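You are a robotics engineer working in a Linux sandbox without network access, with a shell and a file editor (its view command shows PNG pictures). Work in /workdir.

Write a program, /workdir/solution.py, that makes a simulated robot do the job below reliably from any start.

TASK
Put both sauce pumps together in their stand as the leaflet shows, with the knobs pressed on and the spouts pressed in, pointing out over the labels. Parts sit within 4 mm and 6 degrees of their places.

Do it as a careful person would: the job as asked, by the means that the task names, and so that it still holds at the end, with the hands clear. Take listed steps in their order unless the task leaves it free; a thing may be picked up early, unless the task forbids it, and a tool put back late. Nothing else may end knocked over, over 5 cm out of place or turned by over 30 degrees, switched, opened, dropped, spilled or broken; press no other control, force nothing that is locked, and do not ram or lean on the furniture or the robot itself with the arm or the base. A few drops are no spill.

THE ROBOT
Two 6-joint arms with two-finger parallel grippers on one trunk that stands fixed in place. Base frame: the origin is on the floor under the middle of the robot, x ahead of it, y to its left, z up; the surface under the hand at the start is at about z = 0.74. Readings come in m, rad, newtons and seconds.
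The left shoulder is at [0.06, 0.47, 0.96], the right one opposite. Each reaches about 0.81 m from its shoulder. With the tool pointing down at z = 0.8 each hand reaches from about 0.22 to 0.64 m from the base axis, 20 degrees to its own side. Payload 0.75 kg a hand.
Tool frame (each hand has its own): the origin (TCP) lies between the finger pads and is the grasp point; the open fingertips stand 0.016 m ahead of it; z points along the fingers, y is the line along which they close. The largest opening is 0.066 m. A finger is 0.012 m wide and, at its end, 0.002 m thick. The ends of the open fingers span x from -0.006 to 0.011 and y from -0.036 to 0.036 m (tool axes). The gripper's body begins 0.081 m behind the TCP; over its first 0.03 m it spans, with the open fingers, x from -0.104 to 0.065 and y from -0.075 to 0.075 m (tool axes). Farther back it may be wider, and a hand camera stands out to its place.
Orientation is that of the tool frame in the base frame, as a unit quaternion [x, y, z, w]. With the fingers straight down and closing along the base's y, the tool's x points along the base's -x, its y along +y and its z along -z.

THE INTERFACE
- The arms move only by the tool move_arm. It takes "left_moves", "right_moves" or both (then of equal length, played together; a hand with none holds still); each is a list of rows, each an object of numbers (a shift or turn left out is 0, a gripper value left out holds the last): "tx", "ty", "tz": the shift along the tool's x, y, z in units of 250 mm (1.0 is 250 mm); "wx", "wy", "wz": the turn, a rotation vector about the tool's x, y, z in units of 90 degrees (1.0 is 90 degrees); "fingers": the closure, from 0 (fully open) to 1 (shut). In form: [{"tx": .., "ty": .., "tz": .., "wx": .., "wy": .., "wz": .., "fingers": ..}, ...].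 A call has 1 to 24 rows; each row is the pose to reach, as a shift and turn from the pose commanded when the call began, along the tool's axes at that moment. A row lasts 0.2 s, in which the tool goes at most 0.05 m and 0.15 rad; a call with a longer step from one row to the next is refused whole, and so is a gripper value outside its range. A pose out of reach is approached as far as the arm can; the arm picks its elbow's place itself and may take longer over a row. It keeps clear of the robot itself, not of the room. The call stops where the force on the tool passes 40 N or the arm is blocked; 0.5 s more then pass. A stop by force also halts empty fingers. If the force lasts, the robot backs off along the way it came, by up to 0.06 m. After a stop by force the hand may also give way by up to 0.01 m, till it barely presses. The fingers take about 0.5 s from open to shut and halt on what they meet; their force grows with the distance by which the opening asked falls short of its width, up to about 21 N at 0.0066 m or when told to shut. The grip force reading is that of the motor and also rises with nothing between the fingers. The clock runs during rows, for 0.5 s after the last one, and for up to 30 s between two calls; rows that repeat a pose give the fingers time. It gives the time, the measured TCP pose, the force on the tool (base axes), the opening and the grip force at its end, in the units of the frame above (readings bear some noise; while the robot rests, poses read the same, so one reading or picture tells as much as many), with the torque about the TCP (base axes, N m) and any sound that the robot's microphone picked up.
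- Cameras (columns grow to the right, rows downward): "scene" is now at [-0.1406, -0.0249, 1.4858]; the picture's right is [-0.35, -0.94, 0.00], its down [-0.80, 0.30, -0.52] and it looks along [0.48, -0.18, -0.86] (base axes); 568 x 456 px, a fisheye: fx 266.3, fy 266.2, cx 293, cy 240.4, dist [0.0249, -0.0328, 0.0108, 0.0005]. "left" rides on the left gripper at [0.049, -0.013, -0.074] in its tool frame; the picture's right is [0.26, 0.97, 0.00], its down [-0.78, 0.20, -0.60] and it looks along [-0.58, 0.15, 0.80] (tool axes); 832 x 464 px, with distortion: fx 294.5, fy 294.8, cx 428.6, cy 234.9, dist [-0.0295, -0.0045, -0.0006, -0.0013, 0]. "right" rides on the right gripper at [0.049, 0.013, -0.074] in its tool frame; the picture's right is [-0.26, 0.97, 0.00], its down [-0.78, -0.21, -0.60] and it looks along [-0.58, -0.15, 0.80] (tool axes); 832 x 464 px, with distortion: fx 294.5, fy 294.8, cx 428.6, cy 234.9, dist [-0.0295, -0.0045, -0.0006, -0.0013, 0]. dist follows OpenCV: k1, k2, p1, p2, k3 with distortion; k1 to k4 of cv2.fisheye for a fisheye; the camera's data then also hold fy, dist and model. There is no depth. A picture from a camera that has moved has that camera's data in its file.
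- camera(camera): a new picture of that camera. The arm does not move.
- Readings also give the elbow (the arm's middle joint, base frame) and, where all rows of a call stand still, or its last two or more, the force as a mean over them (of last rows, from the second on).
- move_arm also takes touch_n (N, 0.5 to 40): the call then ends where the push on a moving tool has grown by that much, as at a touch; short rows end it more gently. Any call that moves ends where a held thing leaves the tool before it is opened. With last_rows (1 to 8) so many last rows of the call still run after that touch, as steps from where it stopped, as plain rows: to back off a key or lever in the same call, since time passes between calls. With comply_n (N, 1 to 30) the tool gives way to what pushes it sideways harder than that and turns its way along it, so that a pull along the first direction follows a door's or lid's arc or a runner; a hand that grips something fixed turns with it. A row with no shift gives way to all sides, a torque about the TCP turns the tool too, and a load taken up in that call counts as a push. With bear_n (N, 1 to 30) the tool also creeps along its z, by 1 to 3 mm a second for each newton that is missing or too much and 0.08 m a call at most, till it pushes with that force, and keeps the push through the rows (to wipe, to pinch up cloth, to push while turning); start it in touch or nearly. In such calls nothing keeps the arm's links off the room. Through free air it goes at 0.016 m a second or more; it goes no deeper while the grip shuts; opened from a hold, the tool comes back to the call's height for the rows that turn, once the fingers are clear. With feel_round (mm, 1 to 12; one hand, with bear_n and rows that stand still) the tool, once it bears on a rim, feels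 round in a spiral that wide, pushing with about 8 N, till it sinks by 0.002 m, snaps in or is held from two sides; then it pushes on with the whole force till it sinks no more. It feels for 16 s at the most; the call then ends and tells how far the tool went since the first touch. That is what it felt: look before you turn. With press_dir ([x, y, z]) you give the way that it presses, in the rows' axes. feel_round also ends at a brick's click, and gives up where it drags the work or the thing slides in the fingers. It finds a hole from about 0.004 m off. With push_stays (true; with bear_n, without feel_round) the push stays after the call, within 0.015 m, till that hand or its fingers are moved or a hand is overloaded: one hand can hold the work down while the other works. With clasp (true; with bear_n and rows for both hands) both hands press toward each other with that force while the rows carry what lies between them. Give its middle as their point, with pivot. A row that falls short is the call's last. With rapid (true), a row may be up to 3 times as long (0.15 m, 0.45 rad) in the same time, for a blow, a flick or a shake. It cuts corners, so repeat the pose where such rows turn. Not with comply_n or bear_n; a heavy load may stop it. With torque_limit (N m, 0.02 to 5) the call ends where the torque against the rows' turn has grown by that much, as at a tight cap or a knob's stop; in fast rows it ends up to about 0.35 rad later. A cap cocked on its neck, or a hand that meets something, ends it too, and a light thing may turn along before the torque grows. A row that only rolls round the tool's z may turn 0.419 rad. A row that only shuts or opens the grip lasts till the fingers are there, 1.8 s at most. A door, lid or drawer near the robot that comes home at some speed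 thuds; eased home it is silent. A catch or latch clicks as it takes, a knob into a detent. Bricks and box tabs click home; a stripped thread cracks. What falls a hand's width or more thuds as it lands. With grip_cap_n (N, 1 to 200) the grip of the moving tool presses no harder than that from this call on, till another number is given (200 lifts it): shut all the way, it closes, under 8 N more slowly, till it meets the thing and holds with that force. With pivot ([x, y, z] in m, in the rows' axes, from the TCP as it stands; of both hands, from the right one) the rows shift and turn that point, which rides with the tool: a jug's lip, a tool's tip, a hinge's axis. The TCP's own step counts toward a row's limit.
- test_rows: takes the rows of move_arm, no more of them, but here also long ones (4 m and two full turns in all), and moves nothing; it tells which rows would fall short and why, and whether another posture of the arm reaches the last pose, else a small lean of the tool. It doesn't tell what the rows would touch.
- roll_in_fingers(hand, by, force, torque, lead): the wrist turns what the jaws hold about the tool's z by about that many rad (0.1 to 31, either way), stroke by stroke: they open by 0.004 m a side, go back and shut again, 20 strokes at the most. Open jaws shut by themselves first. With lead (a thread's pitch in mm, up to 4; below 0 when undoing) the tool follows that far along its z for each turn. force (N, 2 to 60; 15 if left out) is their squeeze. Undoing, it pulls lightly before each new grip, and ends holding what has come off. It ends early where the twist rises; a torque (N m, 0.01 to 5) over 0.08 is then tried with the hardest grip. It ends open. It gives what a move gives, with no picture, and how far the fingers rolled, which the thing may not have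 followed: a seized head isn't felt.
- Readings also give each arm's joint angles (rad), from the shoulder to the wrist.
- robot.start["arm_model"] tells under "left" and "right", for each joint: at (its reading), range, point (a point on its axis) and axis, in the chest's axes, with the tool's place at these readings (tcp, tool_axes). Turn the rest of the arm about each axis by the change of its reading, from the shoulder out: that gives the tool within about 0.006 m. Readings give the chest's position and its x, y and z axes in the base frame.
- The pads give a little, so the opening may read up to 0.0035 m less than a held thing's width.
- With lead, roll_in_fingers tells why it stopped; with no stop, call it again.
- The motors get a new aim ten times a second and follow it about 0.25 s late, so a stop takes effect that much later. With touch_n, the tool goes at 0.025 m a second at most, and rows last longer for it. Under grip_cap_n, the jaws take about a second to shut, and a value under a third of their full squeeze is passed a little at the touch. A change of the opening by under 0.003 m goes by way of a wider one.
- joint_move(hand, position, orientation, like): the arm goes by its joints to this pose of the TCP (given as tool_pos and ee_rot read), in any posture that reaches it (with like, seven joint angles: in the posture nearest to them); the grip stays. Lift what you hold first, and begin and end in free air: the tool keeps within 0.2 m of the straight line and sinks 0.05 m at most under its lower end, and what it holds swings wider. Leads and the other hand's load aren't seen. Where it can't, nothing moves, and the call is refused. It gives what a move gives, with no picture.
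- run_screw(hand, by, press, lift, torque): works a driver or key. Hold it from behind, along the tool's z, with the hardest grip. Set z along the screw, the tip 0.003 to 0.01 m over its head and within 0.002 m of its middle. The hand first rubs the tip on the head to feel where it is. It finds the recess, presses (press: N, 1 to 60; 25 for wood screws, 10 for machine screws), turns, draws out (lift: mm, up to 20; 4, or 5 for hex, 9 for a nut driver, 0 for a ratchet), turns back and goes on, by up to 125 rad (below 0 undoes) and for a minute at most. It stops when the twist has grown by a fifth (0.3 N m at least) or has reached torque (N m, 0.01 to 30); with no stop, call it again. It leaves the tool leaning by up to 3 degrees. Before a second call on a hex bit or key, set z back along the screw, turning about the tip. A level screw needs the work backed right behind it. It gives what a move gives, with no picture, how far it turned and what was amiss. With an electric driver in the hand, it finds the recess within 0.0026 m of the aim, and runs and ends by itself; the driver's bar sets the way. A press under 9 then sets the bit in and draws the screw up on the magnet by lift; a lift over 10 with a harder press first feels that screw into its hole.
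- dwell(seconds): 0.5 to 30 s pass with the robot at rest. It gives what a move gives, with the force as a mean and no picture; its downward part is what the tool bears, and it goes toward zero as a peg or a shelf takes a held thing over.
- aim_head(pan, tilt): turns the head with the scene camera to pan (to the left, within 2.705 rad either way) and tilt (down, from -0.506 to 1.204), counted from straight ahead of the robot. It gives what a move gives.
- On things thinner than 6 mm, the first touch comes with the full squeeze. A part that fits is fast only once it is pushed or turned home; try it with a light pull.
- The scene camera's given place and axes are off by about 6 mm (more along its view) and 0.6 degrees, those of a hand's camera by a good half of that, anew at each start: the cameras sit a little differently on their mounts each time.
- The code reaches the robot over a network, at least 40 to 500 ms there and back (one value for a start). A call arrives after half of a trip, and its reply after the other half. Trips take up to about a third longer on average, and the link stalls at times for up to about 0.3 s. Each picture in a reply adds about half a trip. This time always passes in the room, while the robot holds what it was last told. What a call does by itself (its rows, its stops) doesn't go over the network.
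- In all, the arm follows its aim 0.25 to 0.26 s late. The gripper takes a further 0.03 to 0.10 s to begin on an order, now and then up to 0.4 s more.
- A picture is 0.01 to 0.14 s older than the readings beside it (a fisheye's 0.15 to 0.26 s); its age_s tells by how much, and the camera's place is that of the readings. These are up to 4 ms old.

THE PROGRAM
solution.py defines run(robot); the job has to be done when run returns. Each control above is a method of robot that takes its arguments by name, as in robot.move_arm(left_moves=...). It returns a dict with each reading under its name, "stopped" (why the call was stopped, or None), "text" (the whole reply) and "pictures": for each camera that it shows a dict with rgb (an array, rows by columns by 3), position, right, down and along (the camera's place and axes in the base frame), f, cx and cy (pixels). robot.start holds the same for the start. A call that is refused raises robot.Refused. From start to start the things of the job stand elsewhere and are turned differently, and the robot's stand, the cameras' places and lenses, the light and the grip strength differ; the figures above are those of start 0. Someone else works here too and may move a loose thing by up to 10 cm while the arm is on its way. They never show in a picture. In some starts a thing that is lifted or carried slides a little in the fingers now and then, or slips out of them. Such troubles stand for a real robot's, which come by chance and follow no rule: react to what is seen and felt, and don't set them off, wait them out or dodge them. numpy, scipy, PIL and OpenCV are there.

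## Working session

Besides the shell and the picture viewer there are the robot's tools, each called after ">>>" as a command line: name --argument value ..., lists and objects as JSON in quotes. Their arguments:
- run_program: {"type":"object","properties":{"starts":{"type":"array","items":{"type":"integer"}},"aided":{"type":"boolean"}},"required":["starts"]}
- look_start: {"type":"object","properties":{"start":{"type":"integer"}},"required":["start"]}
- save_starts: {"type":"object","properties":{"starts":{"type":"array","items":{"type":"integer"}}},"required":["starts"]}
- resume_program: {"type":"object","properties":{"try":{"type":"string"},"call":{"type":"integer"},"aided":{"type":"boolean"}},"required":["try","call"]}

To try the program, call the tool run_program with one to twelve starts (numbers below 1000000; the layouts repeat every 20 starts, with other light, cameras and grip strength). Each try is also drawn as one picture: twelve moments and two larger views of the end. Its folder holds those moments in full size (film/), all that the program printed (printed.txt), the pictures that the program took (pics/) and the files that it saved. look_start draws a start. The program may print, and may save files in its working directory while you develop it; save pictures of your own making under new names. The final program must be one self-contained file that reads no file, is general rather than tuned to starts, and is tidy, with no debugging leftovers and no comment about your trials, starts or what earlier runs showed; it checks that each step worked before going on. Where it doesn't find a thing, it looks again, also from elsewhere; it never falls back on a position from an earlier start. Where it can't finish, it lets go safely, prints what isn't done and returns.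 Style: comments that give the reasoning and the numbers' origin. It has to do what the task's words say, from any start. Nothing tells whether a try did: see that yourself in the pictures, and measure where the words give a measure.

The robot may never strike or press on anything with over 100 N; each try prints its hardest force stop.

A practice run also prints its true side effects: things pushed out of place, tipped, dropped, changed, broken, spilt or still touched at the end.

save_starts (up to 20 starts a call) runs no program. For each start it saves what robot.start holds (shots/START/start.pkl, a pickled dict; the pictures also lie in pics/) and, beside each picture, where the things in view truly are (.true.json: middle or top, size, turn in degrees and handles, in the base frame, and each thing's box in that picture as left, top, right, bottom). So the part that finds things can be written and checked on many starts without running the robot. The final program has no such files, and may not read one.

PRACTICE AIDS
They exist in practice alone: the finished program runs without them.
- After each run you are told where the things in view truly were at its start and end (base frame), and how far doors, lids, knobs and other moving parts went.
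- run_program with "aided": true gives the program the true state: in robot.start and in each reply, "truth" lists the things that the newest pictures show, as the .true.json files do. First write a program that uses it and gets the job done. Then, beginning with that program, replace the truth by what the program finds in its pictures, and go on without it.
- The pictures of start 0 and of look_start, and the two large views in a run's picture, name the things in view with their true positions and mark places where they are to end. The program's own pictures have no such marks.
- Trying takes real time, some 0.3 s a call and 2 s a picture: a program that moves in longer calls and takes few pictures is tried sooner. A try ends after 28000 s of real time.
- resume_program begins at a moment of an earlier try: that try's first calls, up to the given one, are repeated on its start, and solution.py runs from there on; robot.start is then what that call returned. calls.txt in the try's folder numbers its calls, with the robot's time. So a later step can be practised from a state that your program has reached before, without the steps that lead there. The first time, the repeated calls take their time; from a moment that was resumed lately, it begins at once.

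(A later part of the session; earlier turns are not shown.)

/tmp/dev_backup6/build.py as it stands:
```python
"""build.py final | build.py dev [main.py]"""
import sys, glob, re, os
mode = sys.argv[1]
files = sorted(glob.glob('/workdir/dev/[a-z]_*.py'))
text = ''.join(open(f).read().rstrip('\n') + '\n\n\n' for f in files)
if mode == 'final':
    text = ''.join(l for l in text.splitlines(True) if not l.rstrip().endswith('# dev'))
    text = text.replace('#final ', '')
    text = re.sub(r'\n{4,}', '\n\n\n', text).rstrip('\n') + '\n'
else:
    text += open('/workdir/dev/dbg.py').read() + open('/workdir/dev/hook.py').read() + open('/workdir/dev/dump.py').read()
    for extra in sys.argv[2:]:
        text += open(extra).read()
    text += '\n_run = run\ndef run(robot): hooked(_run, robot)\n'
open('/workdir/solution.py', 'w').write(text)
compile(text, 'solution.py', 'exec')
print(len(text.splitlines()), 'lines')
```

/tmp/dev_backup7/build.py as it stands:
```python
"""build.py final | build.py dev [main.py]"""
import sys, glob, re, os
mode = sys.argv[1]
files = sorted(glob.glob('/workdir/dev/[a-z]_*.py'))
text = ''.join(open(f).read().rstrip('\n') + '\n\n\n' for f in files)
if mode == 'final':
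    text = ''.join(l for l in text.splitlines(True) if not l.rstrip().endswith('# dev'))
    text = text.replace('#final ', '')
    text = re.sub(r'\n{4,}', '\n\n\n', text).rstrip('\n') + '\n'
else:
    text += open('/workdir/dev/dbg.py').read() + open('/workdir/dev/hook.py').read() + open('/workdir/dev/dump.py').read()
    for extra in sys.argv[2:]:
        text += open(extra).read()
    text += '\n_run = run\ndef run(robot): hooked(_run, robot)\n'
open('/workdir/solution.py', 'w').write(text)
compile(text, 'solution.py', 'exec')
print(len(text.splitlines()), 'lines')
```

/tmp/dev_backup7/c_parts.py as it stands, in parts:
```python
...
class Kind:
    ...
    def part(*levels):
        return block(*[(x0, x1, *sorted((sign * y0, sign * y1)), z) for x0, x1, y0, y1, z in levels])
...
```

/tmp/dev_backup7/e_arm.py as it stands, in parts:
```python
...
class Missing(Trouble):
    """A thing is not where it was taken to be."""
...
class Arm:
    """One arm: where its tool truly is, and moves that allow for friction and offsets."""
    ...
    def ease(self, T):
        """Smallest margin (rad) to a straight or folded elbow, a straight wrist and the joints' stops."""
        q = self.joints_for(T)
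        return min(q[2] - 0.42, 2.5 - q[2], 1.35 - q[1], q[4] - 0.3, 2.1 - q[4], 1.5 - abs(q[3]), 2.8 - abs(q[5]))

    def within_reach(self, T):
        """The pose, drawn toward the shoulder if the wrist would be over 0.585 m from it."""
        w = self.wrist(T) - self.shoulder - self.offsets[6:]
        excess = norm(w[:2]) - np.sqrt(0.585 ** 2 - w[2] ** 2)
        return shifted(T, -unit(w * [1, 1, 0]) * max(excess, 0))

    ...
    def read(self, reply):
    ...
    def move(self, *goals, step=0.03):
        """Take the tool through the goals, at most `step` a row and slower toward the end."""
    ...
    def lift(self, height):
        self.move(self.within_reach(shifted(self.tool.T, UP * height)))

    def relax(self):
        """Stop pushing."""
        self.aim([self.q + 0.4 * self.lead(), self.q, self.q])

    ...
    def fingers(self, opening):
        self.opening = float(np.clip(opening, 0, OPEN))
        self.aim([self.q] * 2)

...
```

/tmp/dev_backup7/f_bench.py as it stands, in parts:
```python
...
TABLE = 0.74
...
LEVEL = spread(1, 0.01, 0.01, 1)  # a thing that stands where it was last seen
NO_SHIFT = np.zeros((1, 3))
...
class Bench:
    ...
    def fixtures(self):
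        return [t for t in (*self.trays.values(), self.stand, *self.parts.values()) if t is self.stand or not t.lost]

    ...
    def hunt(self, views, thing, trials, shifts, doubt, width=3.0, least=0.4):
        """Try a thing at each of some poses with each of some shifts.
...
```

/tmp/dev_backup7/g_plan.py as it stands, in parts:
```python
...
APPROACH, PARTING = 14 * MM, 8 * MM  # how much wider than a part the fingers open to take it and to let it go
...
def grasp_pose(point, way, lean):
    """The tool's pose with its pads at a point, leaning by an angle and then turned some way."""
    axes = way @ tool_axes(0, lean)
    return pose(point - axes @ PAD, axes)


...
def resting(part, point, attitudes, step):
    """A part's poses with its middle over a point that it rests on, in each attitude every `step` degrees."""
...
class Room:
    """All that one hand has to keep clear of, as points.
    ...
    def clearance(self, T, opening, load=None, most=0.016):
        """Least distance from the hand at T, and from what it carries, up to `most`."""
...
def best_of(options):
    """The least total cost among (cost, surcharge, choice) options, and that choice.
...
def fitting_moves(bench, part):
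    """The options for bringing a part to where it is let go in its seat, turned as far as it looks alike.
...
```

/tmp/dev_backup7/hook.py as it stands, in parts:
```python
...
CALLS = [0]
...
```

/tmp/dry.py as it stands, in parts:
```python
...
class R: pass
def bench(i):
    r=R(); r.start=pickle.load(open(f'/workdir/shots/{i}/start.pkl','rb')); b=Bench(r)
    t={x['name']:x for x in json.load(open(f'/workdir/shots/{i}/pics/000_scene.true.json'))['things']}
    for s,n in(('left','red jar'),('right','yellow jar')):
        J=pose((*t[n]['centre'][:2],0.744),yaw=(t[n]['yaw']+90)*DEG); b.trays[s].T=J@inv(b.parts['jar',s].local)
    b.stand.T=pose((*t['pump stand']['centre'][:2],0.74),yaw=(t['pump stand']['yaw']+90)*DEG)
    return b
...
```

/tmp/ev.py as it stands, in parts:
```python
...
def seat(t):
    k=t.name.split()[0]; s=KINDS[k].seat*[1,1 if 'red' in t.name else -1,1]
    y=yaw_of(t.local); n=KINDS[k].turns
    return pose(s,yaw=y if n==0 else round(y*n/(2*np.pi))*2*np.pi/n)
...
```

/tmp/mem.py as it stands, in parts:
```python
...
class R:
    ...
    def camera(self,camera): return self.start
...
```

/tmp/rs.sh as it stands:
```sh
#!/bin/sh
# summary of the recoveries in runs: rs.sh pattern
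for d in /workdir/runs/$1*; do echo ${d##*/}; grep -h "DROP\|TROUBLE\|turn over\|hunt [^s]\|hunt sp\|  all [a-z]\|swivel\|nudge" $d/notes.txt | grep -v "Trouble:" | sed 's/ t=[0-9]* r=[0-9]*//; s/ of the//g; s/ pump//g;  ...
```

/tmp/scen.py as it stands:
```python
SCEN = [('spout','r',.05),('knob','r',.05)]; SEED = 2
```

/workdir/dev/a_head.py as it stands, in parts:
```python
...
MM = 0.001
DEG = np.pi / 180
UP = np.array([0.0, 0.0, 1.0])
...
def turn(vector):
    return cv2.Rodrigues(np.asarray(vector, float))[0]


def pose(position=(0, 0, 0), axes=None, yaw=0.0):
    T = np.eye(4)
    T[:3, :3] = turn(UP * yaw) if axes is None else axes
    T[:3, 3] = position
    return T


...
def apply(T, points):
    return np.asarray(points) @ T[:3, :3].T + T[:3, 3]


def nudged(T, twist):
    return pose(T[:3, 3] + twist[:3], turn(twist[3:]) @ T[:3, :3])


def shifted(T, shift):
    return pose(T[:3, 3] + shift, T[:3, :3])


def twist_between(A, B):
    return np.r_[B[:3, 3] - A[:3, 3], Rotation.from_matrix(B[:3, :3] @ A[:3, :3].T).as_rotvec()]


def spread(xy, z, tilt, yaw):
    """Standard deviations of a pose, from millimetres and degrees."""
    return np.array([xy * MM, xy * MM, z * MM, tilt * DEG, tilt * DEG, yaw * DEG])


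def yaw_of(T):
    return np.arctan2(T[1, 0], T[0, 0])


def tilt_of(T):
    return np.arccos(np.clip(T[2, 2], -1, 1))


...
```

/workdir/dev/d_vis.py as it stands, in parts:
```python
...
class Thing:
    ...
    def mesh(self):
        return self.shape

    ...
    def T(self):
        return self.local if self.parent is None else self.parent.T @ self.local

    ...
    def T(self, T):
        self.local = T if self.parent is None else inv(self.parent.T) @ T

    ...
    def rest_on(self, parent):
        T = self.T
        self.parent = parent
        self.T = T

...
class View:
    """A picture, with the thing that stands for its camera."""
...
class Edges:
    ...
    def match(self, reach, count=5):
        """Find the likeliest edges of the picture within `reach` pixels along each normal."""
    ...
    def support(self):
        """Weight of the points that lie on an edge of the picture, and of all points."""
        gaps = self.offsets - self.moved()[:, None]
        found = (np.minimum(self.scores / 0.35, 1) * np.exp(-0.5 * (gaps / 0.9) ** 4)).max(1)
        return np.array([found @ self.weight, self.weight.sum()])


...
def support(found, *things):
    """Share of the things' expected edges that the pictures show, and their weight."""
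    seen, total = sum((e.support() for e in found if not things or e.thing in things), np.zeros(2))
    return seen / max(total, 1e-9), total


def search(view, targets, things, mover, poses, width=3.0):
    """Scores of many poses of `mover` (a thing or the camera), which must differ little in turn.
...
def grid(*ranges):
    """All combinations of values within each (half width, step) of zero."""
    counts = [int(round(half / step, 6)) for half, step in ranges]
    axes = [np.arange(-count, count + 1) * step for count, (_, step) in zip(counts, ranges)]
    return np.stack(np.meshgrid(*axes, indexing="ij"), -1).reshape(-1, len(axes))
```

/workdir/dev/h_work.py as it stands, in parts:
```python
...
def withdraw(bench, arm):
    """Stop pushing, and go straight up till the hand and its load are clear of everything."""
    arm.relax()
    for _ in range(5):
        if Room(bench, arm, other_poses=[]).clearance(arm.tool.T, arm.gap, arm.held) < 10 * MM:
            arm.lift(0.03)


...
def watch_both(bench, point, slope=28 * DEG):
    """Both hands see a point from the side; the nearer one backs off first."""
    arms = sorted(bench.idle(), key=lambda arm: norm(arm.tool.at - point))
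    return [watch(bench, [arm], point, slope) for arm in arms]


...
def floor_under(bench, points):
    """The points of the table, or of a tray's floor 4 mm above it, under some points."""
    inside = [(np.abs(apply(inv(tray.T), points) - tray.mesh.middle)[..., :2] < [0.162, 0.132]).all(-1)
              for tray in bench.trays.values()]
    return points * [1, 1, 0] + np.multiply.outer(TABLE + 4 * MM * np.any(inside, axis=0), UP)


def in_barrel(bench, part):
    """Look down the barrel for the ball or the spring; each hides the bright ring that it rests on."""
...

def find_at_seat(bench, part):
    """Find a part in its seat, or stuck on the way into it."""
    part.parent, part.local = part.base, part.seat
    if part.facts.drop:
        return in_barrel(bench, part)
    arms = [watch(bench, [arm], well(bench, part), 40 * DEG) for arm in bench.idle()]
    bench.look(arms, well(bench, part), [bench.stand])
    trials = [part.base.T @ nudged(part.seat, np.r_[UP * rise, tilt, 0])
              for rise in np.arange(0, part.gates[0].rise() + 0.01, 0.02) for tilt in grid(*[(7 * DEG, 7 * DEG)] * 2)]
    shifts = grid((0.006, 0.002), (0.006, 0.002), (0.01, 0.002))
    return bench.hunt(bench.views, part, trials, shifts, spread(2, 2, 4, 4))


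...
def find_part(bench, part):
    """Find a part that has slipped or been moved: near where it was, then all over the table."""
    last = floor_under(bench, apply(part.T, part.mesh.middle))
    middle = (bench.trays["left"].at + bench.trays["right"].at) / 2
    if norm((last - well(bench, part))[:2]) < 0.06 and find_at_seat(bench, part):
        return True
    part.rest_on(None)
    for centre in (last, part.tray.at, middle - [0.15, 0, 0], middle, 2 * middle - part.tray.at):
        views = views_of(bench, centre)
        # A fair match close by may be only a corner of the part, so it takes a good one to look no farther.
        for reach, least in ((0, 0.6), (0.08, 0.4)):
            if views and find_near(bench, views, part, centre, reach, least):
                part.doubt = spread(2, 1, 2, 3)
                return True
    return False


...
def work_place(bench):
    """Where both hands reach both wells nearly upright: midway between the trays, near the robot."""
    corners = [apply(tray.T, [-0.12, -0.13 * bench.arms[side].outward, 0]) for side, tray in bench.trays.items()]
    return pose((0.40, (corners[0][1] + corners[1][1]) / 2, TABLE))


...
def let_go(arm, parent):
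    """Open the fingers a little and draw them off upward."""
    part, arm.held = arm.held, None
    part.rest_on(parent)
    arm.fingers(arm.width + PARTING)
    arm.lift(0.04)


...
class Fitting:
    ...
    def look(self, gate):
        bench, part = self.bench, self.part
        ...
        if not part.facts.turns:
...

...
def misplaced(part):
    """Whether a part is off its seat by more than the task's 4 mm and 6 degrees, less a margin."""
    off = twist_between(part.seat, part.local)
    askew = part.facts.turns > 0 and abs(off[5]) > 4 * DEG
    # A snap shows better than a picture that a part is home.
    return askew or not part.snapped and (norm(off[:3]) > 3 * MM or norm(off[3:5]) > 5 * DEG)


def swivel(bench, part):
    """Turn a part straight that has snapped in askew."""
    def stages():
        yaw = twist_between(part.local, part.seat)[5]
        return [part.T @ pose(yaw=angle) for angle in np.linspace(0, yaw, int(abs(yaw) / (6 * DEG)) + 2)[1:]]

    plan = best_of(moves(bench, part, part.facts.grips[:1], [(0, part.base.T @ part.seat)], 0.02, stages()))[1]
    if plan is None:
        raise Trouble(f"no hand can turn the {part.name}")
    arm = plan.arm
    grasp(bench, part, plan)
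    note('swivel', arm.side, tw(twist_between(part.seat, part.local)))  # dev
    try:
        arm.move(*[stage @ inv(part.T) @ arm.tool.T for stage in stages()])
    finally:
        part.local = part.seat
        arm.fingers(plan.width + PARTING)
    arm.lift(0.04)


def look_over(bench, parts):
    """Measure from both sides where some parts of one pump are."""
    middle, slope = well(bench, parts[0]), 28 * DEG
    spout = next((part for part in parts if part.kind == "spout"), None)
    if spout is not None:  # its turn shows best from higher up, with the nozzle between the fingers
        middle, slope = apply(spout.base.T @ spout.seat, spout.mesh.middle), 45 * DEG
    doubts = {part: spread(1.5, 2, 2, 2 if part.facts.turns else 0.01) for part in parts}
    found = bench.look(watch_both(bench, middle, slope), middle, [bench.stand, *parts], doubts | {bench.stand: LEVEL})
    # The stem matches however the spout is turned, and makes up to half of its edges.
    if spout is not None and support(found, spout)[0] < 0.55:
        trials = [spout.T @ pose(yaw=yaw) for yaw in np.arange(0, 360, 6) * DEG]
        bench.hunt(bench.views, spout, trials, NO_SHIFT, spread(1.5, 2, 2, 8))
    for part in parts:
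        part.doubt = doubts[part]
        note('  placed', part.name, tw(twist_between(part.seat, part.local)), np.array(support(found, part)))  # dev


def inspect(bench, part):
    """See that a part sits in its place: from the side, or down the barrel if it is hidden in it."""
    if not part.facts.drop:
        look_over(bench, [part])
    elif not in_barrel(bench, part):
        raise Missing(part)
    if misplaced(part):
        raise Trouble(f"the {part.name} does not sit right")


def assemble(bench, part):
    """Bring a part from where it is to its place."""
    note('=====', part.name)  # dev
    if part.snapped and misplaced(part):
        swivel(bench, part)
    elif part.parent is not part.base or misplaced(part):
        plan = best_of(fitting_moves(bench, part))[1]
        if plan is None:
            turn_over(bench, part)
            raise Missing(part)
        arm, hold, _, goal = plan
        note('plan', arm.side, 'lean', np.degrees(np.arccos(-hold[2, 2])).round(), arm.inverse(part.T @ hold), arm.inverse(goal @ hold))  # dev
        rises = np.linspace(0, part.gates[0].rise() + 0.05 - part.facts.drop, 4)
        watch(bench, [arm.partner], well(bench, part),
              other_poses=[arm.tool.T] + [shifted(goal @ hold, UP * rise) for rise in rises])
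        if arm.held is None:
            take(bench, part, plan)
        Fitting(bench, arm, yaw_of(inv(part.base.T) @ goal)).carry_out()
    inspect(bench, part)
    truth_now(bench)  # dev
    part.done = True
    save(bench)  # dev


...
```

View /tmp/m.png

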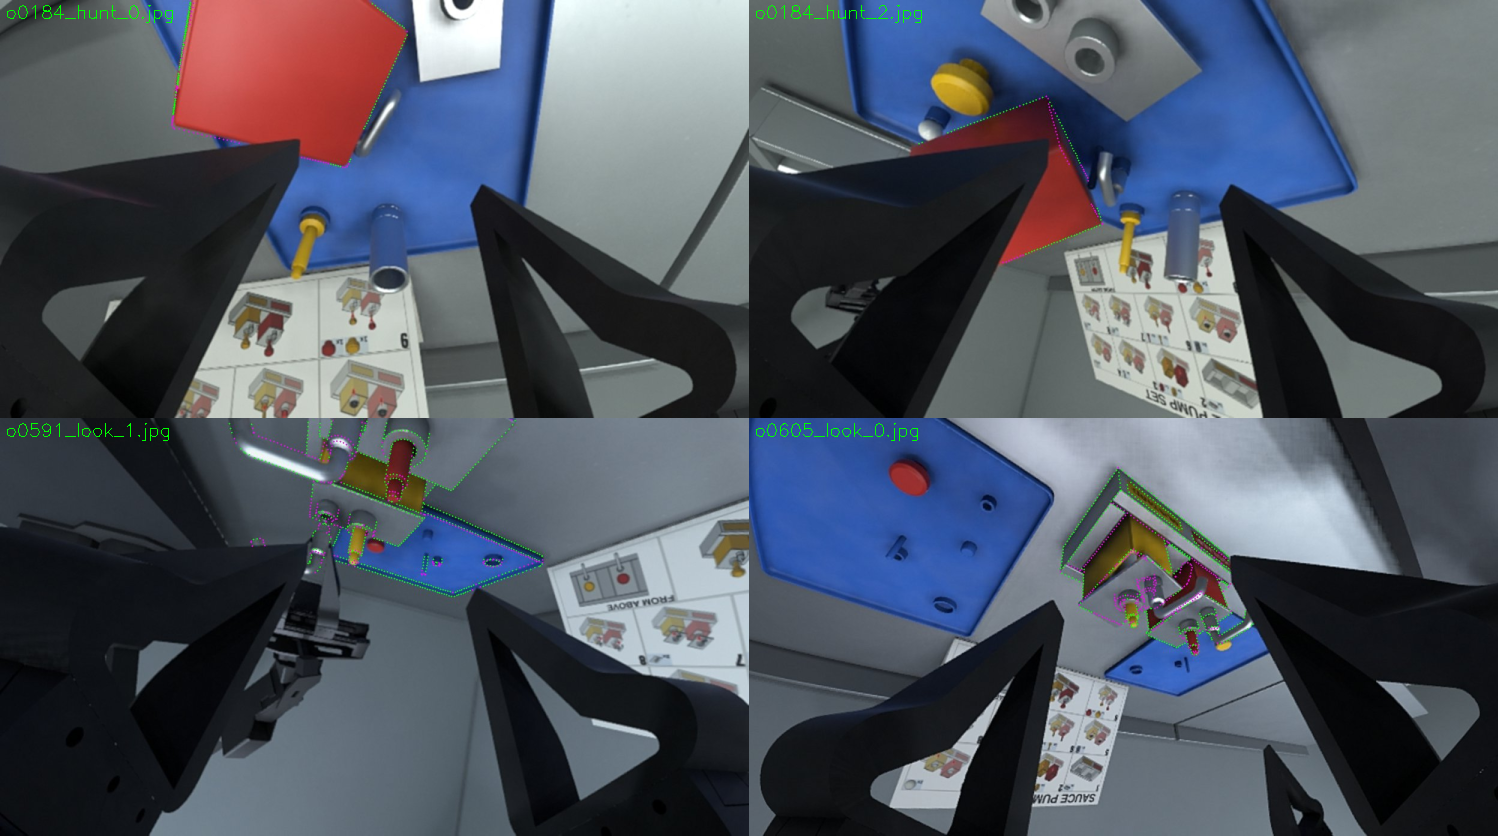

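```bash
cd /workdir; cat > /tmp/st.py <<'E'
import glob,re,collections,numpy as np
D=collections.defaultdict(list)
for f in sorted(glob.glob('/workdir/runs/0[23]*/notes.txt')):
    if int(f.split('/')[3][:3])<21: continue
    pushed=False
    for l in open(f):
        if '] push [' in l: pushed=True
        m=re.search(r'placed (\w+) of.*\] \[ *([\d.]+) +([\d.]+) *\]',l)
        if m: D[m[1],pushed].append((float(m[2]),float(m[3]),f.split('/')[3]))
for k,v in sorted(D.items()):
    v.sort(); print(k,len(v),'median',v[len(v)//2][:2],'minw',min(x[1] for x in v),[(a,round(b),c[:3]+c[9:]) for a,b,c in v[:6]])
E
python /tmp/st.py
cat > /tmp/ld.py <<'E'
exec(open('/tmp/dry.py').read().split("if __name__")[0]); exec(open('/workdir/dev/h_work.py').read()); exec(open('/workdir/dev/dbg.py').read())
import os
DOUBT={}; CALLS=[0]
def note(*a): print(*a)
def show(*a): pass
def tw(v): return np.r_[np.asarray(v[:3]) / MM, np.asarray(v[3:]) / DEG]
def load(run,call):
    """the bench as after the look at that call"""
    d='/workdir/runs/'+run; st=pickle.load(open([f for f in sorted(glob.glob(d+'/state*.pkl')) if int(f[-8:-4])<=call][-1],'rb'))
    r=R(); r.start=st['start']; b=Bench(r); b.home=st['home']
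    names={t.name:t for t in b.fixtures()}
    for n,(p,local,more) in st['things'].items(): names[n].parent=names.get(p); names[n].local=local; vars(names[n]).update(more)
    L=pickle.load(open(d+'/log.pkl','rb')); rep=[x[3] for x in L if x[0]<=call and 'left_tool_pos' in x[3]][-1]
    for s,dd in st['arms'].items():
        a=b.arms[s]; a.camera.local=dd.pop('cam'); vars(a).update(dd); a.read(rep)
    rec,vs=pickle.load(open(d+'/look%04d.pkl'%call,'rb')); names|={t.name:t for a in b.arms.values() for t in (a.tool,a.camera)}
    b.before={}
    for n,p,local,bef in rec:
        if n in names and (p is None or rec[p][0] in names):
            names[n].parent=None if p is None else names[rec[p][0]]; names[n].local=local
            if bef is not None: b.before[names[n]]=bef
    b.views=[View(pic,names[rec[i][0]]) for i,pic in vs]
    return b
E
grep -n "^\[\(585\|58[6-9]\|59[0-9]\|60[0-3]\) " runs/030_start144/notes.txt | grep -v "truth\| hand  \|needed" | cut -c1-200
```

```text
('barrel', False) 36 median (0.82, 81.15) minw 80.05 [(0.75, 82, '02445'), (0.77, 84, '030136'), (0.78, 81, '030135'), (0.78, 87, '02446'), (0.79, 81, '030131'), (0.79, 87, '030135')]
('jar', False) 42 median (0.83, 260.7) minw 245.65 [(0.77, 262, '02445'), (0.77, 263, '02446'), (0.77, 277, '02237'), (0.78, 278, '02447'), (0.79, 256, '030137'), (0.79, 262, '02239')]
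('jar', True) 15 median (0.93, 38.0) minw 34.0 [(0.67, 56, '030139'), (0.89, 34, '030134'), (0.92, 38, '030147'), (0.92, 39, '030134'), (0.92, 39, '030139'), (0.92, 40, '030139')]
('knob', False) 18 median (0.87, 111.5) minw 105.5 [(0.79, 109, '030137'), (0.83, 110, '02750'), (0.84, 108, '030136'), (0.84, 111, '030134'), (0.84, 112, '030137'), (0.85, 112, '02848')]
('knob', True) 15 median (0.89, 93.4) minw 57.35 [(0.8, 57, '030139'), (0.84, 64, '030139'), (0.84, 72, '030139'), (0.87, 99, '030136'), (0.88, 95, '030147'), (0.88, 96, '030137')]
('lid', False) 20 median (0.81, 265.2) minw 244.05 [(0.76, 258, '030134'), (0.77, 257, '030144'), (0.77, 266, '030137'), (0.78, 256, '02748'), (0.78, 272, '02236'), (0.79, 254, '030139')]
('lid', True) 15 median (0.78, 158.55) minw 155.2 [(0.37, 192, '030139'), (0.68, 156, '030135'), (0.7, 186, '030135'), (0.73, 185, '030137'), (0.74, 184, '030131'), (0.76, 189, '030136')]
('piston', False) 24 median (0.68, 98.75) minw 90.1 [(0.61, 95, '030136'), (0.63, 91, '02242'), (0.63, 94, '030137'), (0.63, 96, '02236'), (0.64, 97, '030147'), (0.64, 102, '030135')]
('spout', False) 20 median (0.64, 73.9) minw 68.85 [(0.29, 97, '030139'), (0.45, 98, '030147'), (0.54, 100, '030131'), (0.58, 69, '02848'), (0.58, 79, '02848'), (0.62, 98, '030136')]
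('spout', True) 15 median (0.65, 74.6) minw 0.0 [(0.0, 0, '030139'), (0.61, 84, '030137'), (0.62, 91, '030147'), (0.62, 94, '030135'), (0.62, 99, '030134'), (0.63, 81, '030136')]
872:[585 t=881 r=1433] hunt spout of the yellow pump 96 trials [0.69 0.58 0.3  0.3  0.27 0.28 0.22 0.26 0.27 0.21 0.25] 0.69 [ 299.68 -332.53  746.13] [100.13   1.98]
873:[585 t=881 r=1434] hunt spout of the yellow pump 27 trials [0.57 0.61 0.48 0.59 0.53 0.6  0.54 0.59 0.5 ] 0.6 [ 299.88 -332.45  744.07] [98.41  2.51]
874:[585 t=881 r=1434] ===== spout of the yellow pump
875:[585 t=881 r=1443] turn over right [ 0.32 -0.36  0.75] [94.    0.   10.94  4.  ] [ 0. -0. 13.]
877:[587 t=894 r=1455]     spout of the yellow pump   [-0.31 -1.96  0.71  1.55  1.1   0.66] sd [0.36 0.39 0.89 1.16 1.34 0.76] [  0.61 116.6 ]
880:[589 t=896 r=1459]     spout of the yellow pump   [ 0.   -0.45  0.75 -0.06  0.41  0.62] sd [0.32 0.36 0.79 0.96 1.66 0.74] [  0.55 125.55]
882:[590 t=898 r=1460]       reach [-0.31  0.46  0.02]
883:[590 t=898 r=1460] at grasp [-0.31  0.46  0.02  0.25 -0.12  0.04]
884:[591 t=899 r=1461] gap 0.0136 moved [-0.13  0.26  0.02  0.18 -0.2  -0.03]
885:[592 t=901 r=1464] lifted, gap 0.0136
887:[593 t=901 r=1465]     grip                       [-0.09 -0.47  0.56 -0.85 -0.15 -0.37] sd [0.23 0.36 0.87 1.07 0.98 0.55] [ 0.6  83.05]
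890:[595 t=903 r=1469]     grip                       [-0.05 -0.19  0.41 -0.53 -0.03 -0.06] sd [0.18 0.41 0.88 1.16 0.99 0.5 ] [ 0.59 80.05]
894:[598 t=906 r=1476]   down 17.0 [ 0.03  0.36 19.56] [-2.2 -1.5  1.6]
895:[599 t=908 r=1477]   down 8.5 [-0.14 -0.38  9.17] [1.1 1.4 1.6]
896:[600 t=909 r=1479]   down 0.0 [ 1.43 -0.07  2.21] [-2.8 -1.5 10. ]
897:[603 t=913 r=1484] TROUBLE 3 the spout of the yellow pump is not where it was
898:[603 t=913 r=1484] Traceback (most recent call last):
906:[603 t=913 r=1484]   all spout [ 298 -324  747] t98
```

```bash
cd /workdir; export OMP_NUM_THREADS=1; cat > /tmp/b1.py <<'E'
exec(open('/tmp/ld.py').read())
for run,call in (('030_start144',560),('030_start144',587),('030_start144',614),('030_start139',549)):
    c=[int(f[-8:-4]) for f in sorted(glob.glob(f'/workdir/runs/{run}/look*.pkl'))]; call=min(c,key=lambda x:abs(x-call)+10*(x<call-1))
    b=load(run,call); p=b.parts['spout','right']; p.local=b.before[p]; p.lost=False
    low=apply(p.T,p.mesh.corners)[:,2].min()-TABLE
    print(run,call,apply(p.T,p.mesh.middle)*1000,'low',low*1000,'tilt',tilt_of(p.T)/DEG,'x up',np.arcsin(p.T[2,0])/DEG,yaw_of(p.T)/DEG)
    def go(tag):
        c,pl=best_of(fitting_moves(b,p)); print('  ',tag,c,pl and (pl.arm.side,al(p.T@pl.hold),al(pl.goal@pl.hold),round(yaw_of(pl.goal)/DEG),pl.arm.ease(p.T@pl.hold),pl.arm.ease(pl.goal@pl.hold)))
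    go('as seen'); p.local=shifted(p.local,-UP*low); go('raised')
    p.local=resting(p,floor_under(b,apply(p.T,p.mesh.middle)),[turn(UP*yaw_of(p.T))@p.facts.lies[int(p.T[2,1]<0)]],360)[0]; go('flat')
E
python /tmp/b1.py
```

```text
030_start144 559 [ 293.1  -334.95  745.  ] low -7.130341723376232 tilt 109.92239827858094 x up 4.850063278566214 24.586053708836513
   as seen inf None
   raised 2.321942217416446 ('right', 'az  -71 lean 51', 'az  -76 lean 60', -1, np.float64(0.2869744839429047), np.float64(0.15943824657288586))
   flat 2.0170228308024023 ('right', 'az  -65 lean 49', 'az  -91 lean 45', -1, np.float64(0.0892450061114487), np.float64(0.31680844611465475))
030_start144 587 [ 299.88 -332.45  744.07] low -5.110591960008404 tilt 98.41240653094057 x up 6.936544575976421 2.506225937150458
   as seen inf None
   raised 2.052782895838725 ('right', 'az  -90 lean 47', 'az  -76 lean 52', -1, np.float64(0.23575949444165412), np.float64(0.307204989736092))
   flat 2.058605827315048 ('right', 'az  -87 lean 49', 'az  -91 lean 45', -1, np.float64(0.06919757075380462), np.float64(0.31680844611465453))
030_start144 614 [ 297.61 -333.13  743.81] low -5.202374591303238 tilt 97.40889377787832 x up 7.292051232355084 -0.25111601870167194
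   as seen inf None
   raised 2.073553333762424 ('right', 'az  -92 lean 45', 'az  -76 lean 52', -1, np.float64(0.21921583650830456), np.float64(0.30720498973609245))
   flat 2.08728390963015 ('right', 'az  -90 lean 49', 'az  -91 lean 45', -1, np.float64(0.05578169124080512), np.float64(0.31680844611465475))
030_start139 548 [ 329.2 -234.   748.1] low -0.2499543901650636 tilt 101.87449349672687 x up -0.34872620983298674 60.5690751783494
   as seen inf None
   raised inf None
   flat 2.0564388195241348 ('right', 'az  -29 lean 42', 'az  -91 lean 52', -1, np.float64(0.3280497816630068), np.float64(0.030727316439148833))
```

```bash
cd /workdir; export OMP_NUM_THREADS=1; (timeout 400 python /tmp/cov.py jar 16 1 'slice(0,1)' > /tmp/c1.txt &  timeout 400 python /tmp/cov.py jar 6 2 'slice(1,2)' > /tmp/c2.txt; wait); cat /tmp/c1.txt /tmp/c2.txt; grep -h "all.*jar" runs/0*/notes.txt | grep -o "\(red\|yellow\) jar \[[^]]*\] t[0-9]*" | sort | uniq -c; grep -h "DROP jar" runs/0*/notes.txt | cut -c1-120
```

```text
   jar 2 right - [ 73.53 -73.43  28.  ] tilt 90 axis az 11
   jar 2 left - [42.49 70.58 28.  ] tilt 90 axis az 94
   jar 5 right - [ 63.15 -66.27  28.  ] tilt 90 axis az -159
   jar 5 right - [ 53.57 -71.23  28.  ] tilt 90 axis az -175
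   jar 1 right - [ 75.05 -55.69  28.  ] tilt 90 axis az -36
   jar 0 right - [ 56.68 -64.58  28.  ] tilt 90 axis az -110
   jar 5 left - [58.34 69.33 28.  ] tilt 90 axis az 48
   jar 2 left - [83.65 82.83 28.  ] tilt 90 axis az 88
   jar 3 right - [41.44  9.68 28.  ] tilt 90 axis az 174
   jar 0 right - [ 71.68 -52.43  28.  ] tilt 90 axis az 131
   jar 3 left - [59.64 68.99 28.  ] tilt 90 axis az 116
   jar 3 left - [60.39 46.83 28.  ] tilt 90 axis az -115
   jar 0 right - [ 52.16 -36.25  28.  ] tilt 90 axis az 138
   jar 3 right - [ 53.8  -67.14  28.  ] tilt 90 axis az 112
   jar 3 right - [ 82.79 -73.13  28.  ] tilt 90 axis az 154
   jar 5 left - [92.93 66.27 28.  ] tilt 90 axis az 111
jar {'-': 16} 2s each
jar {'L90SF': 4, 'SF': 2} 49s each
     46 red jar [ 0 49 55] t0
      7 red jar [ 0 50 55] t0
      4 red jar [ 0 51 55] t0
     27 red jar [ 1 49 55] t0
      8 red jar [ 1 50 55] t0
      4 red jar [ 2 49 55] t0
      2 red jar [ 2 50 55] t0
     19 red jar [-1 49 55] t0
      9 red jar [-1 50 55] t0
      2 red jar [-1 51 55] t0
      6 red jar [530 193 798] t61
      8 yellow jar [  0 -49  55] t0
     28 yellow jar [  0 -50  55] t0
      8 yellow jar [  0 -51  55] t0
     12 yellow jar [  1 -49  55] t0
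     24 yellow jar [  1 -50  55] t0
      4 yellow jar [  1 -51  55] t0
      4 yellow jar [  2 -49  55] t0
      7 yellow jar [ -1 -49  55] t0
     19 yellow jar [ -1 -50  55] t0
     12 yellow jar [ -1 -51  55] t0
      2 yellow jar [ -2 -50  55] t0
[77 t=145 r=209] DROP jar of the yellow pump 0.02 [ 621.8  -400.82  785.24]
[48 t=113 r=175] DROP jar of the red pump [660.15 304.03 787.53] tilt 1
[73 t=117 r=168] DROP jar of the yellow pump [ 677.73 -400.03  778.77] tilt 2
[77 t=119 r=181] DROP jar of the yellow pump [ 643.6  -410.44  786.24] tilt 2
[42 t=84 r=105] DROP jar of the red pump [651.24 316.23 788.57] tilt 1
[70 t=122 r=166] DROP jar of the red pump [663.36 339.63 784.2 ] tilt 1
```

```bash
cd /workdir; cp -r dev /tmp/dev_backup8; cat > /tmp/e1.py <<'E'
def sub(f,a,b):
    s=open(f).read(); assert s.count(a)==1,(f,a,s.count(a))
    open(f,'w').write(s.replace(a,b))
f='dev/e_arm.py'
sub(f,'''    def relax(self):
''','''    def back_off(self, distance):
        """Draw the fingers back along their own line; going straight up, a leaning one may hook a part."""
        self.move(self.within_reach(self.tool.T @ pose((0, 0, -distance))))

    def relax(self):
''')
f='dev/h_work.py'
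sub(f,'''    """Stop pushing, and go straight up till the hand and its load are clear of everything."""
    arm.relax()
    for _ in range(5):
        if Room(bench, arm, other_poses=[]).clearance(arm.tool.T, arm.gap, arm.held) < 10 * MM:
            arm.lift(0.03)
''','''    """Stop pushing, and draw the hand back, or its load straight up, till they are clear of everything."""
    arm.relax()
    retreat = arm.back_off if arm.held is None else arm.lift
    for _ in range(5):
        if Room(bench, arm, other_poses=[]).clearance(arm.tool.T, arm.gap, arm.held) < 10 * MM:
            retreat(0.03)
''')
sub(f,'''    """Open the fingers a little and draw them off upward."""''','''    """Open the fingers a little and draw them off the part."""''')
sub(f,'''    arm.fingers(arm.width + PARTING)
    arm.lift(0.04)
''','''    arm.fingers(arm.width + PARTING)
    arm.back_off(0.04)
''')
sub(f,'''        arm.fingers(plan.width + PARTING)
    arm.lift(0.04)
''','''        arm.fingers(plan.width + PARTING)
    arm.back_off(0.04)
''')
sub(f,'''    for centre in (last, part.tray.at, middle - [0.15, 0, 0], middle, 2 * middle - part.tray.at):
''','''    halves = apply(part.tray.T, [[0.07, 0, 0], [-0.07, 0, 0]])
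    for centre in (last, *halves, middle - [0.15, 0, 0], middle, 2 * middle - part.tray.at):
''')
sub(f,'''                part.doubt = spread(2, 1, 2, 3)
''','''                # Pictures from one side tell depth poorly, but the part cannot lie under the floor.
                corners = apply(part.T, part.mesh.corners)
                part.T = shifted(part.T, UP * max(0, (floor_under(bench, corners) - corners)[:, 2].max()))
                part.doubt = spread(2, 1, 2, 3)
''')
E
python /tmp/e1.py; export OMP_NUM_THREADS=1; cat > /tmp/b2.py <<'E'
exec(open('/tmp/ld.py').read())
if len(sys.argv)>1:
    def holds(part,grips):
        return [(grasp_pose(point, way, lean) @ pose(np.array(x)*MM), width) for point, width, ways in grips
                for way in ways for lean in np.arange(0, 51, 5) * DEG for x in eval(sys.argv[1])]
b=bench(0); b.stand.T=work_place(b)
for p in b.parts.values():
    if p.kind in('jar','barrel'): p.parent,p.local=p.base,p.seat
for side in ('left','right'):
    p=b.parts['ball',side]; p.parent=None; o=b.arms[side].outward
    for x in (153.5,120,60,-60,-153.5):
        row=[]
        for y in (-118.5,-40,40,128.5):
            p.local=pose(apply(p.tray.T,np.array([x,y*o,0])*MM)); c,pl=best_of(fitting_moves(b,p))
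            row.append('%.2f %s'%(c,al(p.T@pl.hold)) if pl else '      -             ')
        print(side,x,' | '.join(row),flush=True)
E
(python /tmp/b2.py > /tmp/c1.txt & python /tmp/b2.py "[(0,0,0),(-3,0,0),(3,0,0),(0,0,-2)]" > /tmp/c2.txt; wait); cat /tmp/c1.txt; echo; cat /tmp/c2.txt
```

```text
left 153.5       -              |       -              | 2.85 az   -0 lean 50 | 1.50 az  -15 lean 35
left 120       -              | 1.88 az  -45 lean 40 | 1.39 az  -15 lean 35 | 1.27 az   -0 lean 25
left 60 1.79 az  -15 lean 35 | 1.21 az  -30 lean 25 | 0.96 az  -15 lean 15 | 0.82 az   -0 lean 15
left -60 0.92 az   -0 lean 15 | 0.56 az  -30 lean 10 | 1.40 az  -90 lean  5 | 0.63 az   -0 lean 10
left -153.5 0.62 az  -60 lean 10 | 0.66 az   -0 lean 10 | 0.73 az  -90 lean 10 | 0.79 az   45 lean 10
right 153.5       -              |       -              | 2.29 az   -0 lean 30 | 1.55 az   15 lean 35
right 120       -              | 1.67 az   45 lean 35 | 1.25 az   15 lean 20 | 1.12 az   -0 lean 20
right 60 1.25 az   15 lean 20 | 0.88 az   15 lean 20 | 0.72 az   15 lean 15 | 0.67 az   -0 lean 15
right -60 0.51 az   -0 lean  0 | 0.43 az   15 lean  0 | 1.00 az   90 lean  0 | 0.42 az   -0 lean  0
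right -153.5 0.51 az   60 lean  0 | 0.49 az   -0 lean  0 | 0.46 az   -0 lean  0 | 0.42 az   -0 lean  0

left 153.5       -              |       -              | 1.95 az   -0 lean 40 | 1.40 az  -15 lean 30
left 120       -              | 1.88 az  -45 lean 40 | 1.23 az  -15 lean 25 | 1.11 az   -0 lean 20
left 60 1.79 az  -15 lean 35 | 0.96 az  -30 lean 20 | 0.65 az  -15 lean 15 | 0.58 az   -0 lean 15
left -60 0.69 az   -0 lean 10 | 0.27 az  -30 lean 10 | 1.40 az  -90 lean  5 | 0.39 az   -0 lean 10
left -153.5 0.33 az  -45 lean 10 | 0.44 az   -0 lean 10 | 0.52 az   -0 lean 10 | 0.54 az   45 lean 10
right 153.5       -              |       -              | 1.53 az   -0 lean 30 | 1.38 az   -0 lean 25
right 120       -              | 1.67 az   45 lean 35 | 1.02 az   15 lean 20 | 0.98 az   -0 lean 20
right 60 1.10 az   -0 lean 15 | 0.62 az   15 lean 10 | 0.46 az   15 lean 10 | 0.46 az   -0 lean 10
right -60 0.20 az   -0 lean  0 | 0.05 az   15 lean  0 | 1.00 az   90 lean  0 | 0.12 az   -0 lean  0
right -153.5 0.22 az   75 lean  0 | 0.13 az   -0 lean  0 | 0.11 az   -0 lean  0 | 0.12 az   -0 lean  0
```

```bash
cd /workdir; cat > /tmp/e2.py <<'E'
def sub(f,a,b):
    s=open(f).read(); assert s.count(a)==1,(f,a,s.count(a))
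    open(f,'w').write(s.replace(a,b))
f='dev/h_work.py'
sub(f,'''def find_at_seat(bench, part):
    """Find a part in its seat, or stuck on the way into it."""
''','''def hunt_at_seat(bench, part):
    """Find a part at its seat in the last pictures: turned, or unless it has snapped in, stuck on its way."""
    swivels = part.facts.turns == 1
    if part.snapped:
        rises, angles, shifts = [0], grid((0, 1), (0, 1), (180 * swivels, 6)), NO_SHIFT
    else:
        rises, angles = np.arange(0, part.gates[0].rise() + 0.01, 0.02), grid((7, 7), (7, 7), (24 * swivels, 8))
        shifts = grid((0.006, 0.002), (0.006, 0.002), (0.01, 0.002))
    trials = [part.base.T @ nudged(part.seat, np.r_[UP * rise, way * DEG]) for rise in rises for way in angles]
    return bench.hunt(bench.views, part, trials, shifts, spread(2, 2, 2 if part.snapped else 4, 6))


def find_at_seat(bench, part):
    """Look afresh for a part at its seat."""
''')
sub(f,'''    trials = [part.base.T @ nudged(part.seat, np.r_[UP * rise, tilt, 0])
              for rise in np.arange(0, part.gates[0].rise() + 0.01, 0.02) for tilt in grid(*[(7 * DEG, 7 * DEG)] * 2)]
    shifts = grid((0.006, 0.002), (0.006, 0.002), (0.01, 0.002))
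    return bench.hunt(bench.views, part, trials, shifts, spread(2, 2, 4, 4))
''','''    return hunt_at_seat(bench, part)
''')
sub(f,'''    part.rest_on(None)
    halves''','''    part.rest_on(None)
    part.done = part.snapped = False
    halves''')
sub(f,'''    off = twist_between(part.seat, part.local)
    askew =''','''    if part.parent is not part.base:
        return True
    off = twist_between(part.seat, part.local)
    askew =''')
sub(f,'''    found = bench.look(watch_both(bench, middle, slope), middle, [bench.stand, *parts], doubts | {bench.stand: LEVEL})
    # The stem matches however the spout is turned, and makes up to half of its edges.
    if spout is not None and support(found, spout)[0] < 0.55:
        trials = [spout.T @ pose(yaw=yaw) for yaw in np.arange(0, 360, 6) * DEG]
        bench.hunt(bench.views, spout, trials, NO_SHIFT, spread(1.5, 2, 2, 8))
    for part in parts:
        part.doubt = doubts[part]
''','''    found = bench.look(watch_both(bench, middle, slope), middle, [bench.stand], doubts | {bench.stand: LEVEL})
    for part in parts:
        part.doubt = doubts[part]
        # A part that is fitted rightly shows 0.6 to 0.9 of its edges; one that is not, up to half.
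        if support(found, part)[0] < 0.55 and not hunt_at_seat(bench, part):
            raise Missing(part)
''')
sub(f,'''    if not part.facts.drop:
        look_over(bench, [part])
    elif not in_barrel(bench, part):
        raise Missing(part)
    if misplaced(part):
''','''    # The lid only rests on its jar, so work on the spout may dislodge it.
    parts = [part.base, part] if part.kind == "spout" else [part]
    if not part.facts.drop:
        look_over(bench, parts)
    elif not in_barrel(bench, part):
        raise Missing(part)
    if any(map(misplaced, parts)):
''')
sub(f,'''    if part.snapped and misplaced(part):
        swivel(bench, part)
    elif part.parent is not part.base or misplaced(part):
''','''    if part.kind == "spout" and misplaced(part.base):
        assemble(bench, part.base)
    part.done = False
    if part.snapped and misplaced(part):
        swivel(bench, part)
    elif misplaced(part):
''')
sub(f,'''        look_over(bench, parts)
        for part in parts:
            part.done = not misplaced(part)
            if part.snapped and not part.done:
''','''        if all(part.parent is part.base for part in parts):
            look_over(bench, parts)
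        for part in parts:
            part.done = not misplaced(part)
            # Only the parts on top can still be put right.
            if part.facts.snaps and part.base.done and not part.done:
''')
E
python /tmp/e2.py; export OMP_NUM_THREADS=1; cat > /tmp/b3.py <<'E'
exec(open('/tmp/ld.py').read())
import re
def dump_look(*a): pass
def note(*a):
    if a[0] in('hunt',): print('     ',*a[:3],*a[5:])
for d in sorted(glob.glob('/workdir/runs/'+sys.argv[1])):
    run=d.split('/')[-1]; seen={}
    for l in open(d+'/notes.txt'):
        m=re.match(r'\[(\d+) .*placed (\w+) of the (\w+)',l)
        if m: seen.setdefault(int(m[1]),[]).append((m[2],'left' if m[3]=='red' else 'right'))
    for call,keys in seen.items():
        if not any(k=='spout' for k,_ in keys): continue
        if len(keys)==1: keys=[('lid',keys[0][1])]+keys
        b=load(run,call)
        for t,l in b.before.items(): t.local=l
        V={v.camera:v for v in b.views}; Arm.view=lambda s:V[s.camera]; watch_both=lambda b,*a:list(b.arms.values())
        parts=[b.parts[k] for k in keys]
        if any(p.parent is not p.base for p in parts): continue
        for p in parts: p.snapped=p.facts.snaps
        if len(parts)==2: parts[1].done=False
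        t0=time.time()
        try: look_over(b,parts); r=''
        except Trouble as e: r=str(e)
        print(run,call,[int(misplaced(p)) for p in parts],*[tw(twist_between(p.seat,p.local)).round(1) for p in parts if p.kind in('lid','spout')],r,'%.0fs'%(time.time()-t0),flush=True)
E
python /tmp/b3.py '030*'
```

```text
030_start131 534 [0, 0] [ 0.1  0.2  0.4  0.2  0.3 -0.3] [-0.1  0.1 -0.2 -0.2 -0.6  0.4]  1s
030_start131 565 [0, 0] [-0.1 -0.2  0.9 -0.2  0.8 -0.4] [ 0.3  0.2 -2.2 -0.4 -1.3  0.6]  1s
030_start131 694 [0, 0, 0, 0] [-0.1 -0.7 -0.1 -0.3  0.3  0.4] [ 0.3 -0.1 -0.5 -1.1 -1.  -0.3]  1s
030_start131 698 [0, 0, 0, 0] [-0.3  0.7  0.2 -0.2  0.9 -0.3] [ 0.4 -0.5 -1.2 -0.  -1.2  0.5]  1s
030_start134 578 [0, 0] [ 0.2 -0.3  0.5  0.3  0.3  0.4] [-0.1  0.7 -1.2 -1.8 -1.3  0.2]  1s
030_start134 616 [0, 0] [-0.   0.   0.6 -0.5  0.7 -0.3] [ 0.3 -0.7 -1.3  0.6 -1.9  0.3]  1s
030_start134 739 [0, 0, 0, 0] [-0.  -0.8 -0.1  0.1  0.7  0.2] [-0.2 -0.1 -0.9 -1.2 -1.4 -0.6]  1s
030_start134 743 [0, 0, 0, 0] [-0.5  0.8  0.1 -0.1  0.4 -0.2] [ 0.  -0.7 -1.   0.1 -1.3  0.7]  1s
030_start135 478 [0, 0] [-0.2 -0.7  1.1 -0.8  0.8  0.4] [ 0.2  0.2 -2.4 -0.3 -1.2  0.5]  1s
030_start135 506 [0, 0] [ 0.2  0.5  0.8 -0.6  0.7  0.1] [ 0.4 -0.5 -1.3  0.2 -0.2  0.8]  1s
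030_start135 640 [0, 0, 0, 0] [-0.1 -0.8 -0.1 -0.   0.6  0.2] [-0.1 -0.1 -0.1 -0.3 -0.7 -0.8]  1s
030_start135 644 [0, 0, 0, 0] [-0.2  0.5  0.1 -0.5  0.8 -0.1] [ 0.5 -0.3 -0.9 -0.1 -0.5  0.3]  1s
030_start136 527 [0, 0] [-0.1 -0.4  1.  -0.7  0.3  0.1] [ 0.1 -0.1 -1.4 -0.1 -0.4  1. ]  1s
030_start136 557 [0, 0] [ 0.4  0.2  0.7 -0.6  0.6 -0.5] [ 0.2 -0.5 -1.3 -0.2 -1.1  1.5]  1s
030_start136 640 [0, 0, 0, 0] [-0.  -0.7 -0.2  0.1  0.3  0.4] [ 0.3  0.3 -0.5 -0.9 -0.8 -1.1]  1s
030_start136 644 [0, 0, 0, 0] [ 0.1  0.7 -0.1 -0.1  0.6 -0.2] [-0.3 -0.7 -0.7 -0.6 -1.2  1.2]  1s
030_start137 509 [0, 0] [-0.2 -0.7  0.8 -0.1  0.9 -0.2] [ 0.4 -0.3 -1.7 -0.4 -1.   0.3]  1s
030_start137 537 [0, 0] [-0.4  0.2  0.9 -0.6  0.6 -0. ] [ 0.4 -0.5 -1.3  0.5 -1.2  0.9]  1s
030_start137 664 [0, 0, 0, 0] [ 0.  -0.5 -0.5  0.3  0.3  0.1] [-0.   0.1 -0.4 -1.  -0.8 -0.3]  1s
030_start137 668 [0, 0, 0, 0] [-0.3  0.7  0.2 -0.   0.8 -0.1] [ 0.4 -0.3 -1.2  0.2 -0.7  1.2]  1s
030_start139 495 [0, 0] [ 0.8 -0.3  0.5  0.4  0.5  0.3] [-0.   0.5 -0.  -1.  -0.6  0.2]  1s
      hunt lid of the yellow pump 252 0.69 [398.32 -90.28 856.01] [ 0.27 -9.98]
      hunt spout of the yellow pump 61 0.62 [346.7  -79.36 878.62] [  1.9  -10.69]
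030_start139 605 [1, 0] [-2.5  1.5  7.6 -0.   0.2 -9.1] [ 0.2  0.8 -1.3 -1.7 -1.  -0.7]  8s
030_start139 708 [0, 0, 0, 0] [ 0.3 -0.4 -0.5 -0.2  0.   0.2] [-0.2  0.1  1.  -0.5 -0.9 -0.1]  1s
030_start139 727 [0, 0, 0, 0] [ 0.1 -0.5 -0.4 -0.1  0.4  0.3] [-0.5  0.2  0.6 -0.7 -0.6  0. ]  1s
030_start144 509 [0, 0] [ 0.1 -0.1  1.2  0.1  0.9 -0.1] [ 0.  -0.1 -2.5 -0.3 -0.6 -0.1]  1s
030_start147 490 [0, 0] [ 0.   0.6  0.7  0.7  0.5 -0. ] [-0.   0.4 -0.3 -1.2 -0.7 -0.2]  1s
030_start147 568 [1, 0] [-1.5  2.3  4.4  2.7  3.8 -3.8] [-0.6  0.5  1.  -0.4 -0.1 -1.8]  1s
030_start147 726 [0, 0, 0, 0] [-0.1 -0.6 -0.2 -0.4  0.5  0.3] [-0.3 -0.   0.6 -0.7 -1.5 -0.3]  1s
030_start147 730 [0, 0, 0, 0] [-0.   0.6  0.  -0.3  0.7 -0.1] [-0.  -0.6 -0.8 -0.3 -1.4  0. ]  1s
```

```bash
cd /workdir; grep "^\[568 .*truth" runs/030_start147/notes.txt | cut -c150-500; grep "truth" runs/030_start147/notes.txt | tail -5 | grep -o "^\[[0-9]* \|lid \[[^]]*-[0-9][0-9] [^]]*\] t[0-9]* z[0-9-]*" | paste -s; sh /tmp/rs.sh '030_start147' 40 | grep -v " all valve"; cat /tmp/res.sh; ls runs/030_start139/state*
```

```text
51; lid [  0  51 108] t0 z96-121; yellow jar [  0 -49  55] t0 z8-103; barrel [  0 -49  56] t1 z12-100; spring [  0 -49  52] t1 z34-70; yellow piston [ -1 -48 111] t2 z70-152; lid [ -2 -47 114] t6 z96-132; spout [-53  51 134] t0 z110-158; spout [-52 -44 142] t6 z116-169
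[580 	lid [ -2 -47 114] t6 z96-132	[608 	lid [ -2 -47 114] t6 z96-132	[635 	lid [ -2 -47 114] t6 z96-132	[669 	lid [ -2 -47 114] t6 z96-132	[694 	lid [  1 -50 108] t0 z96-121
030_start147
[37] TROUBLE 0 the stand is not at the work place
[70] DROP jar red [663.36 339.63 784.2 ] tilt 1
[73] TROUBLE 0 the jar red missing
[81] hunt jar red 1 0.84 [665.47 339.33 791.45] [0.39 179.16]
[499] DROP spout yellow [591.77 -305.33 784.78] tilt 2
[502] TROUBLE 0 the spout yellow missing
 all spout [516 -361 752] t100
[511] hunt spout yellow 27 0.58 [520.54 -348.02 751.42] [99.18 -43.44]
[511] turn over right [0.37 -0.23 0.75] [94. 60. 2.08 3.5 ] [0. -0.42 20.93]
[529] TROUBLE 1 the spout yellow missing
 all spout [330 -245 746] t92
[568] hunt spout yellow 60 0.42 [347.04 -66.95 873.03] [3.4 -4.3]
 all lid [393 -76 854] t6; spout [343 -72 882] t6
[577] DROP knob red [470.33 -292.46 790.61] tilt 2
[580] TROUBLE 0 the knob red missing
 all lid [393 -76 854] t6; red knob [501 -273 756] t180; spout [343 -72 882] t6
[589] hunt knob red 27 0.82 [506.7 -259.14 755.7 ] [179.47 179.56]
[589] turn over right [0.33 -0.38 0.76] [105. -90. 22.33 56. ] [0. -0. 13.]
[608] TROUBLE 1 the knob red missing
 all lid [393 -76 854] t6; red knob [330 -398 754] t59; spout [343 -72 882] t6
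[617] hunt knob red 27 0.86 [334.17 -385.1 752.48] [60.15 82.96]
[617] turn over right [0.34 -0.23 0.74] [0. -30. 37.7 22.5] [0. -0. 13.]
[635] TROUBLE 2 the knob red missing
 all lid [393 -76 854] t6; spout [343 -72 882] t6
[644] hunt knob red 1 0.9 [338.24 -230.62 752.94] [0.17 -0.65]
#!/bin/bash
# res.sh run call scenario seed
cd /workdir; printf "/workdir/runs/$1/state%04d.pkl" $2 > dev/resume.txt; echo "SCEN = $3; SEED = $4" > /tmp/scen.py; python dev/build.py dev /tmp/drop2.py /tmp/scen.py; date
runs/030_start139/state0038.pkl
runs/030_start139/state0069.pkl
runs/030_start139/state0098.pkl
runs/030_start139/state0138.pkl
runs/030_start139/state0179.pkl
runs/030_start139/state0202.pkl
runs/030_start139/state0226.pkl
runs/030_start139/state0303.pkl
runs/030_start139/state0328.pkl
runs/030_start139/state0361.pkl
runs/030_start139/state0391.pkl
runs/030_start139/state0429.pkl
runs/030_start139/state0465.pkl
runs/030_start139/state0495.pkl
runs/030_start139/state0605.pkl
runs/030_start139/state0651.pkl
runs/030_start139/state0677.pkl
```

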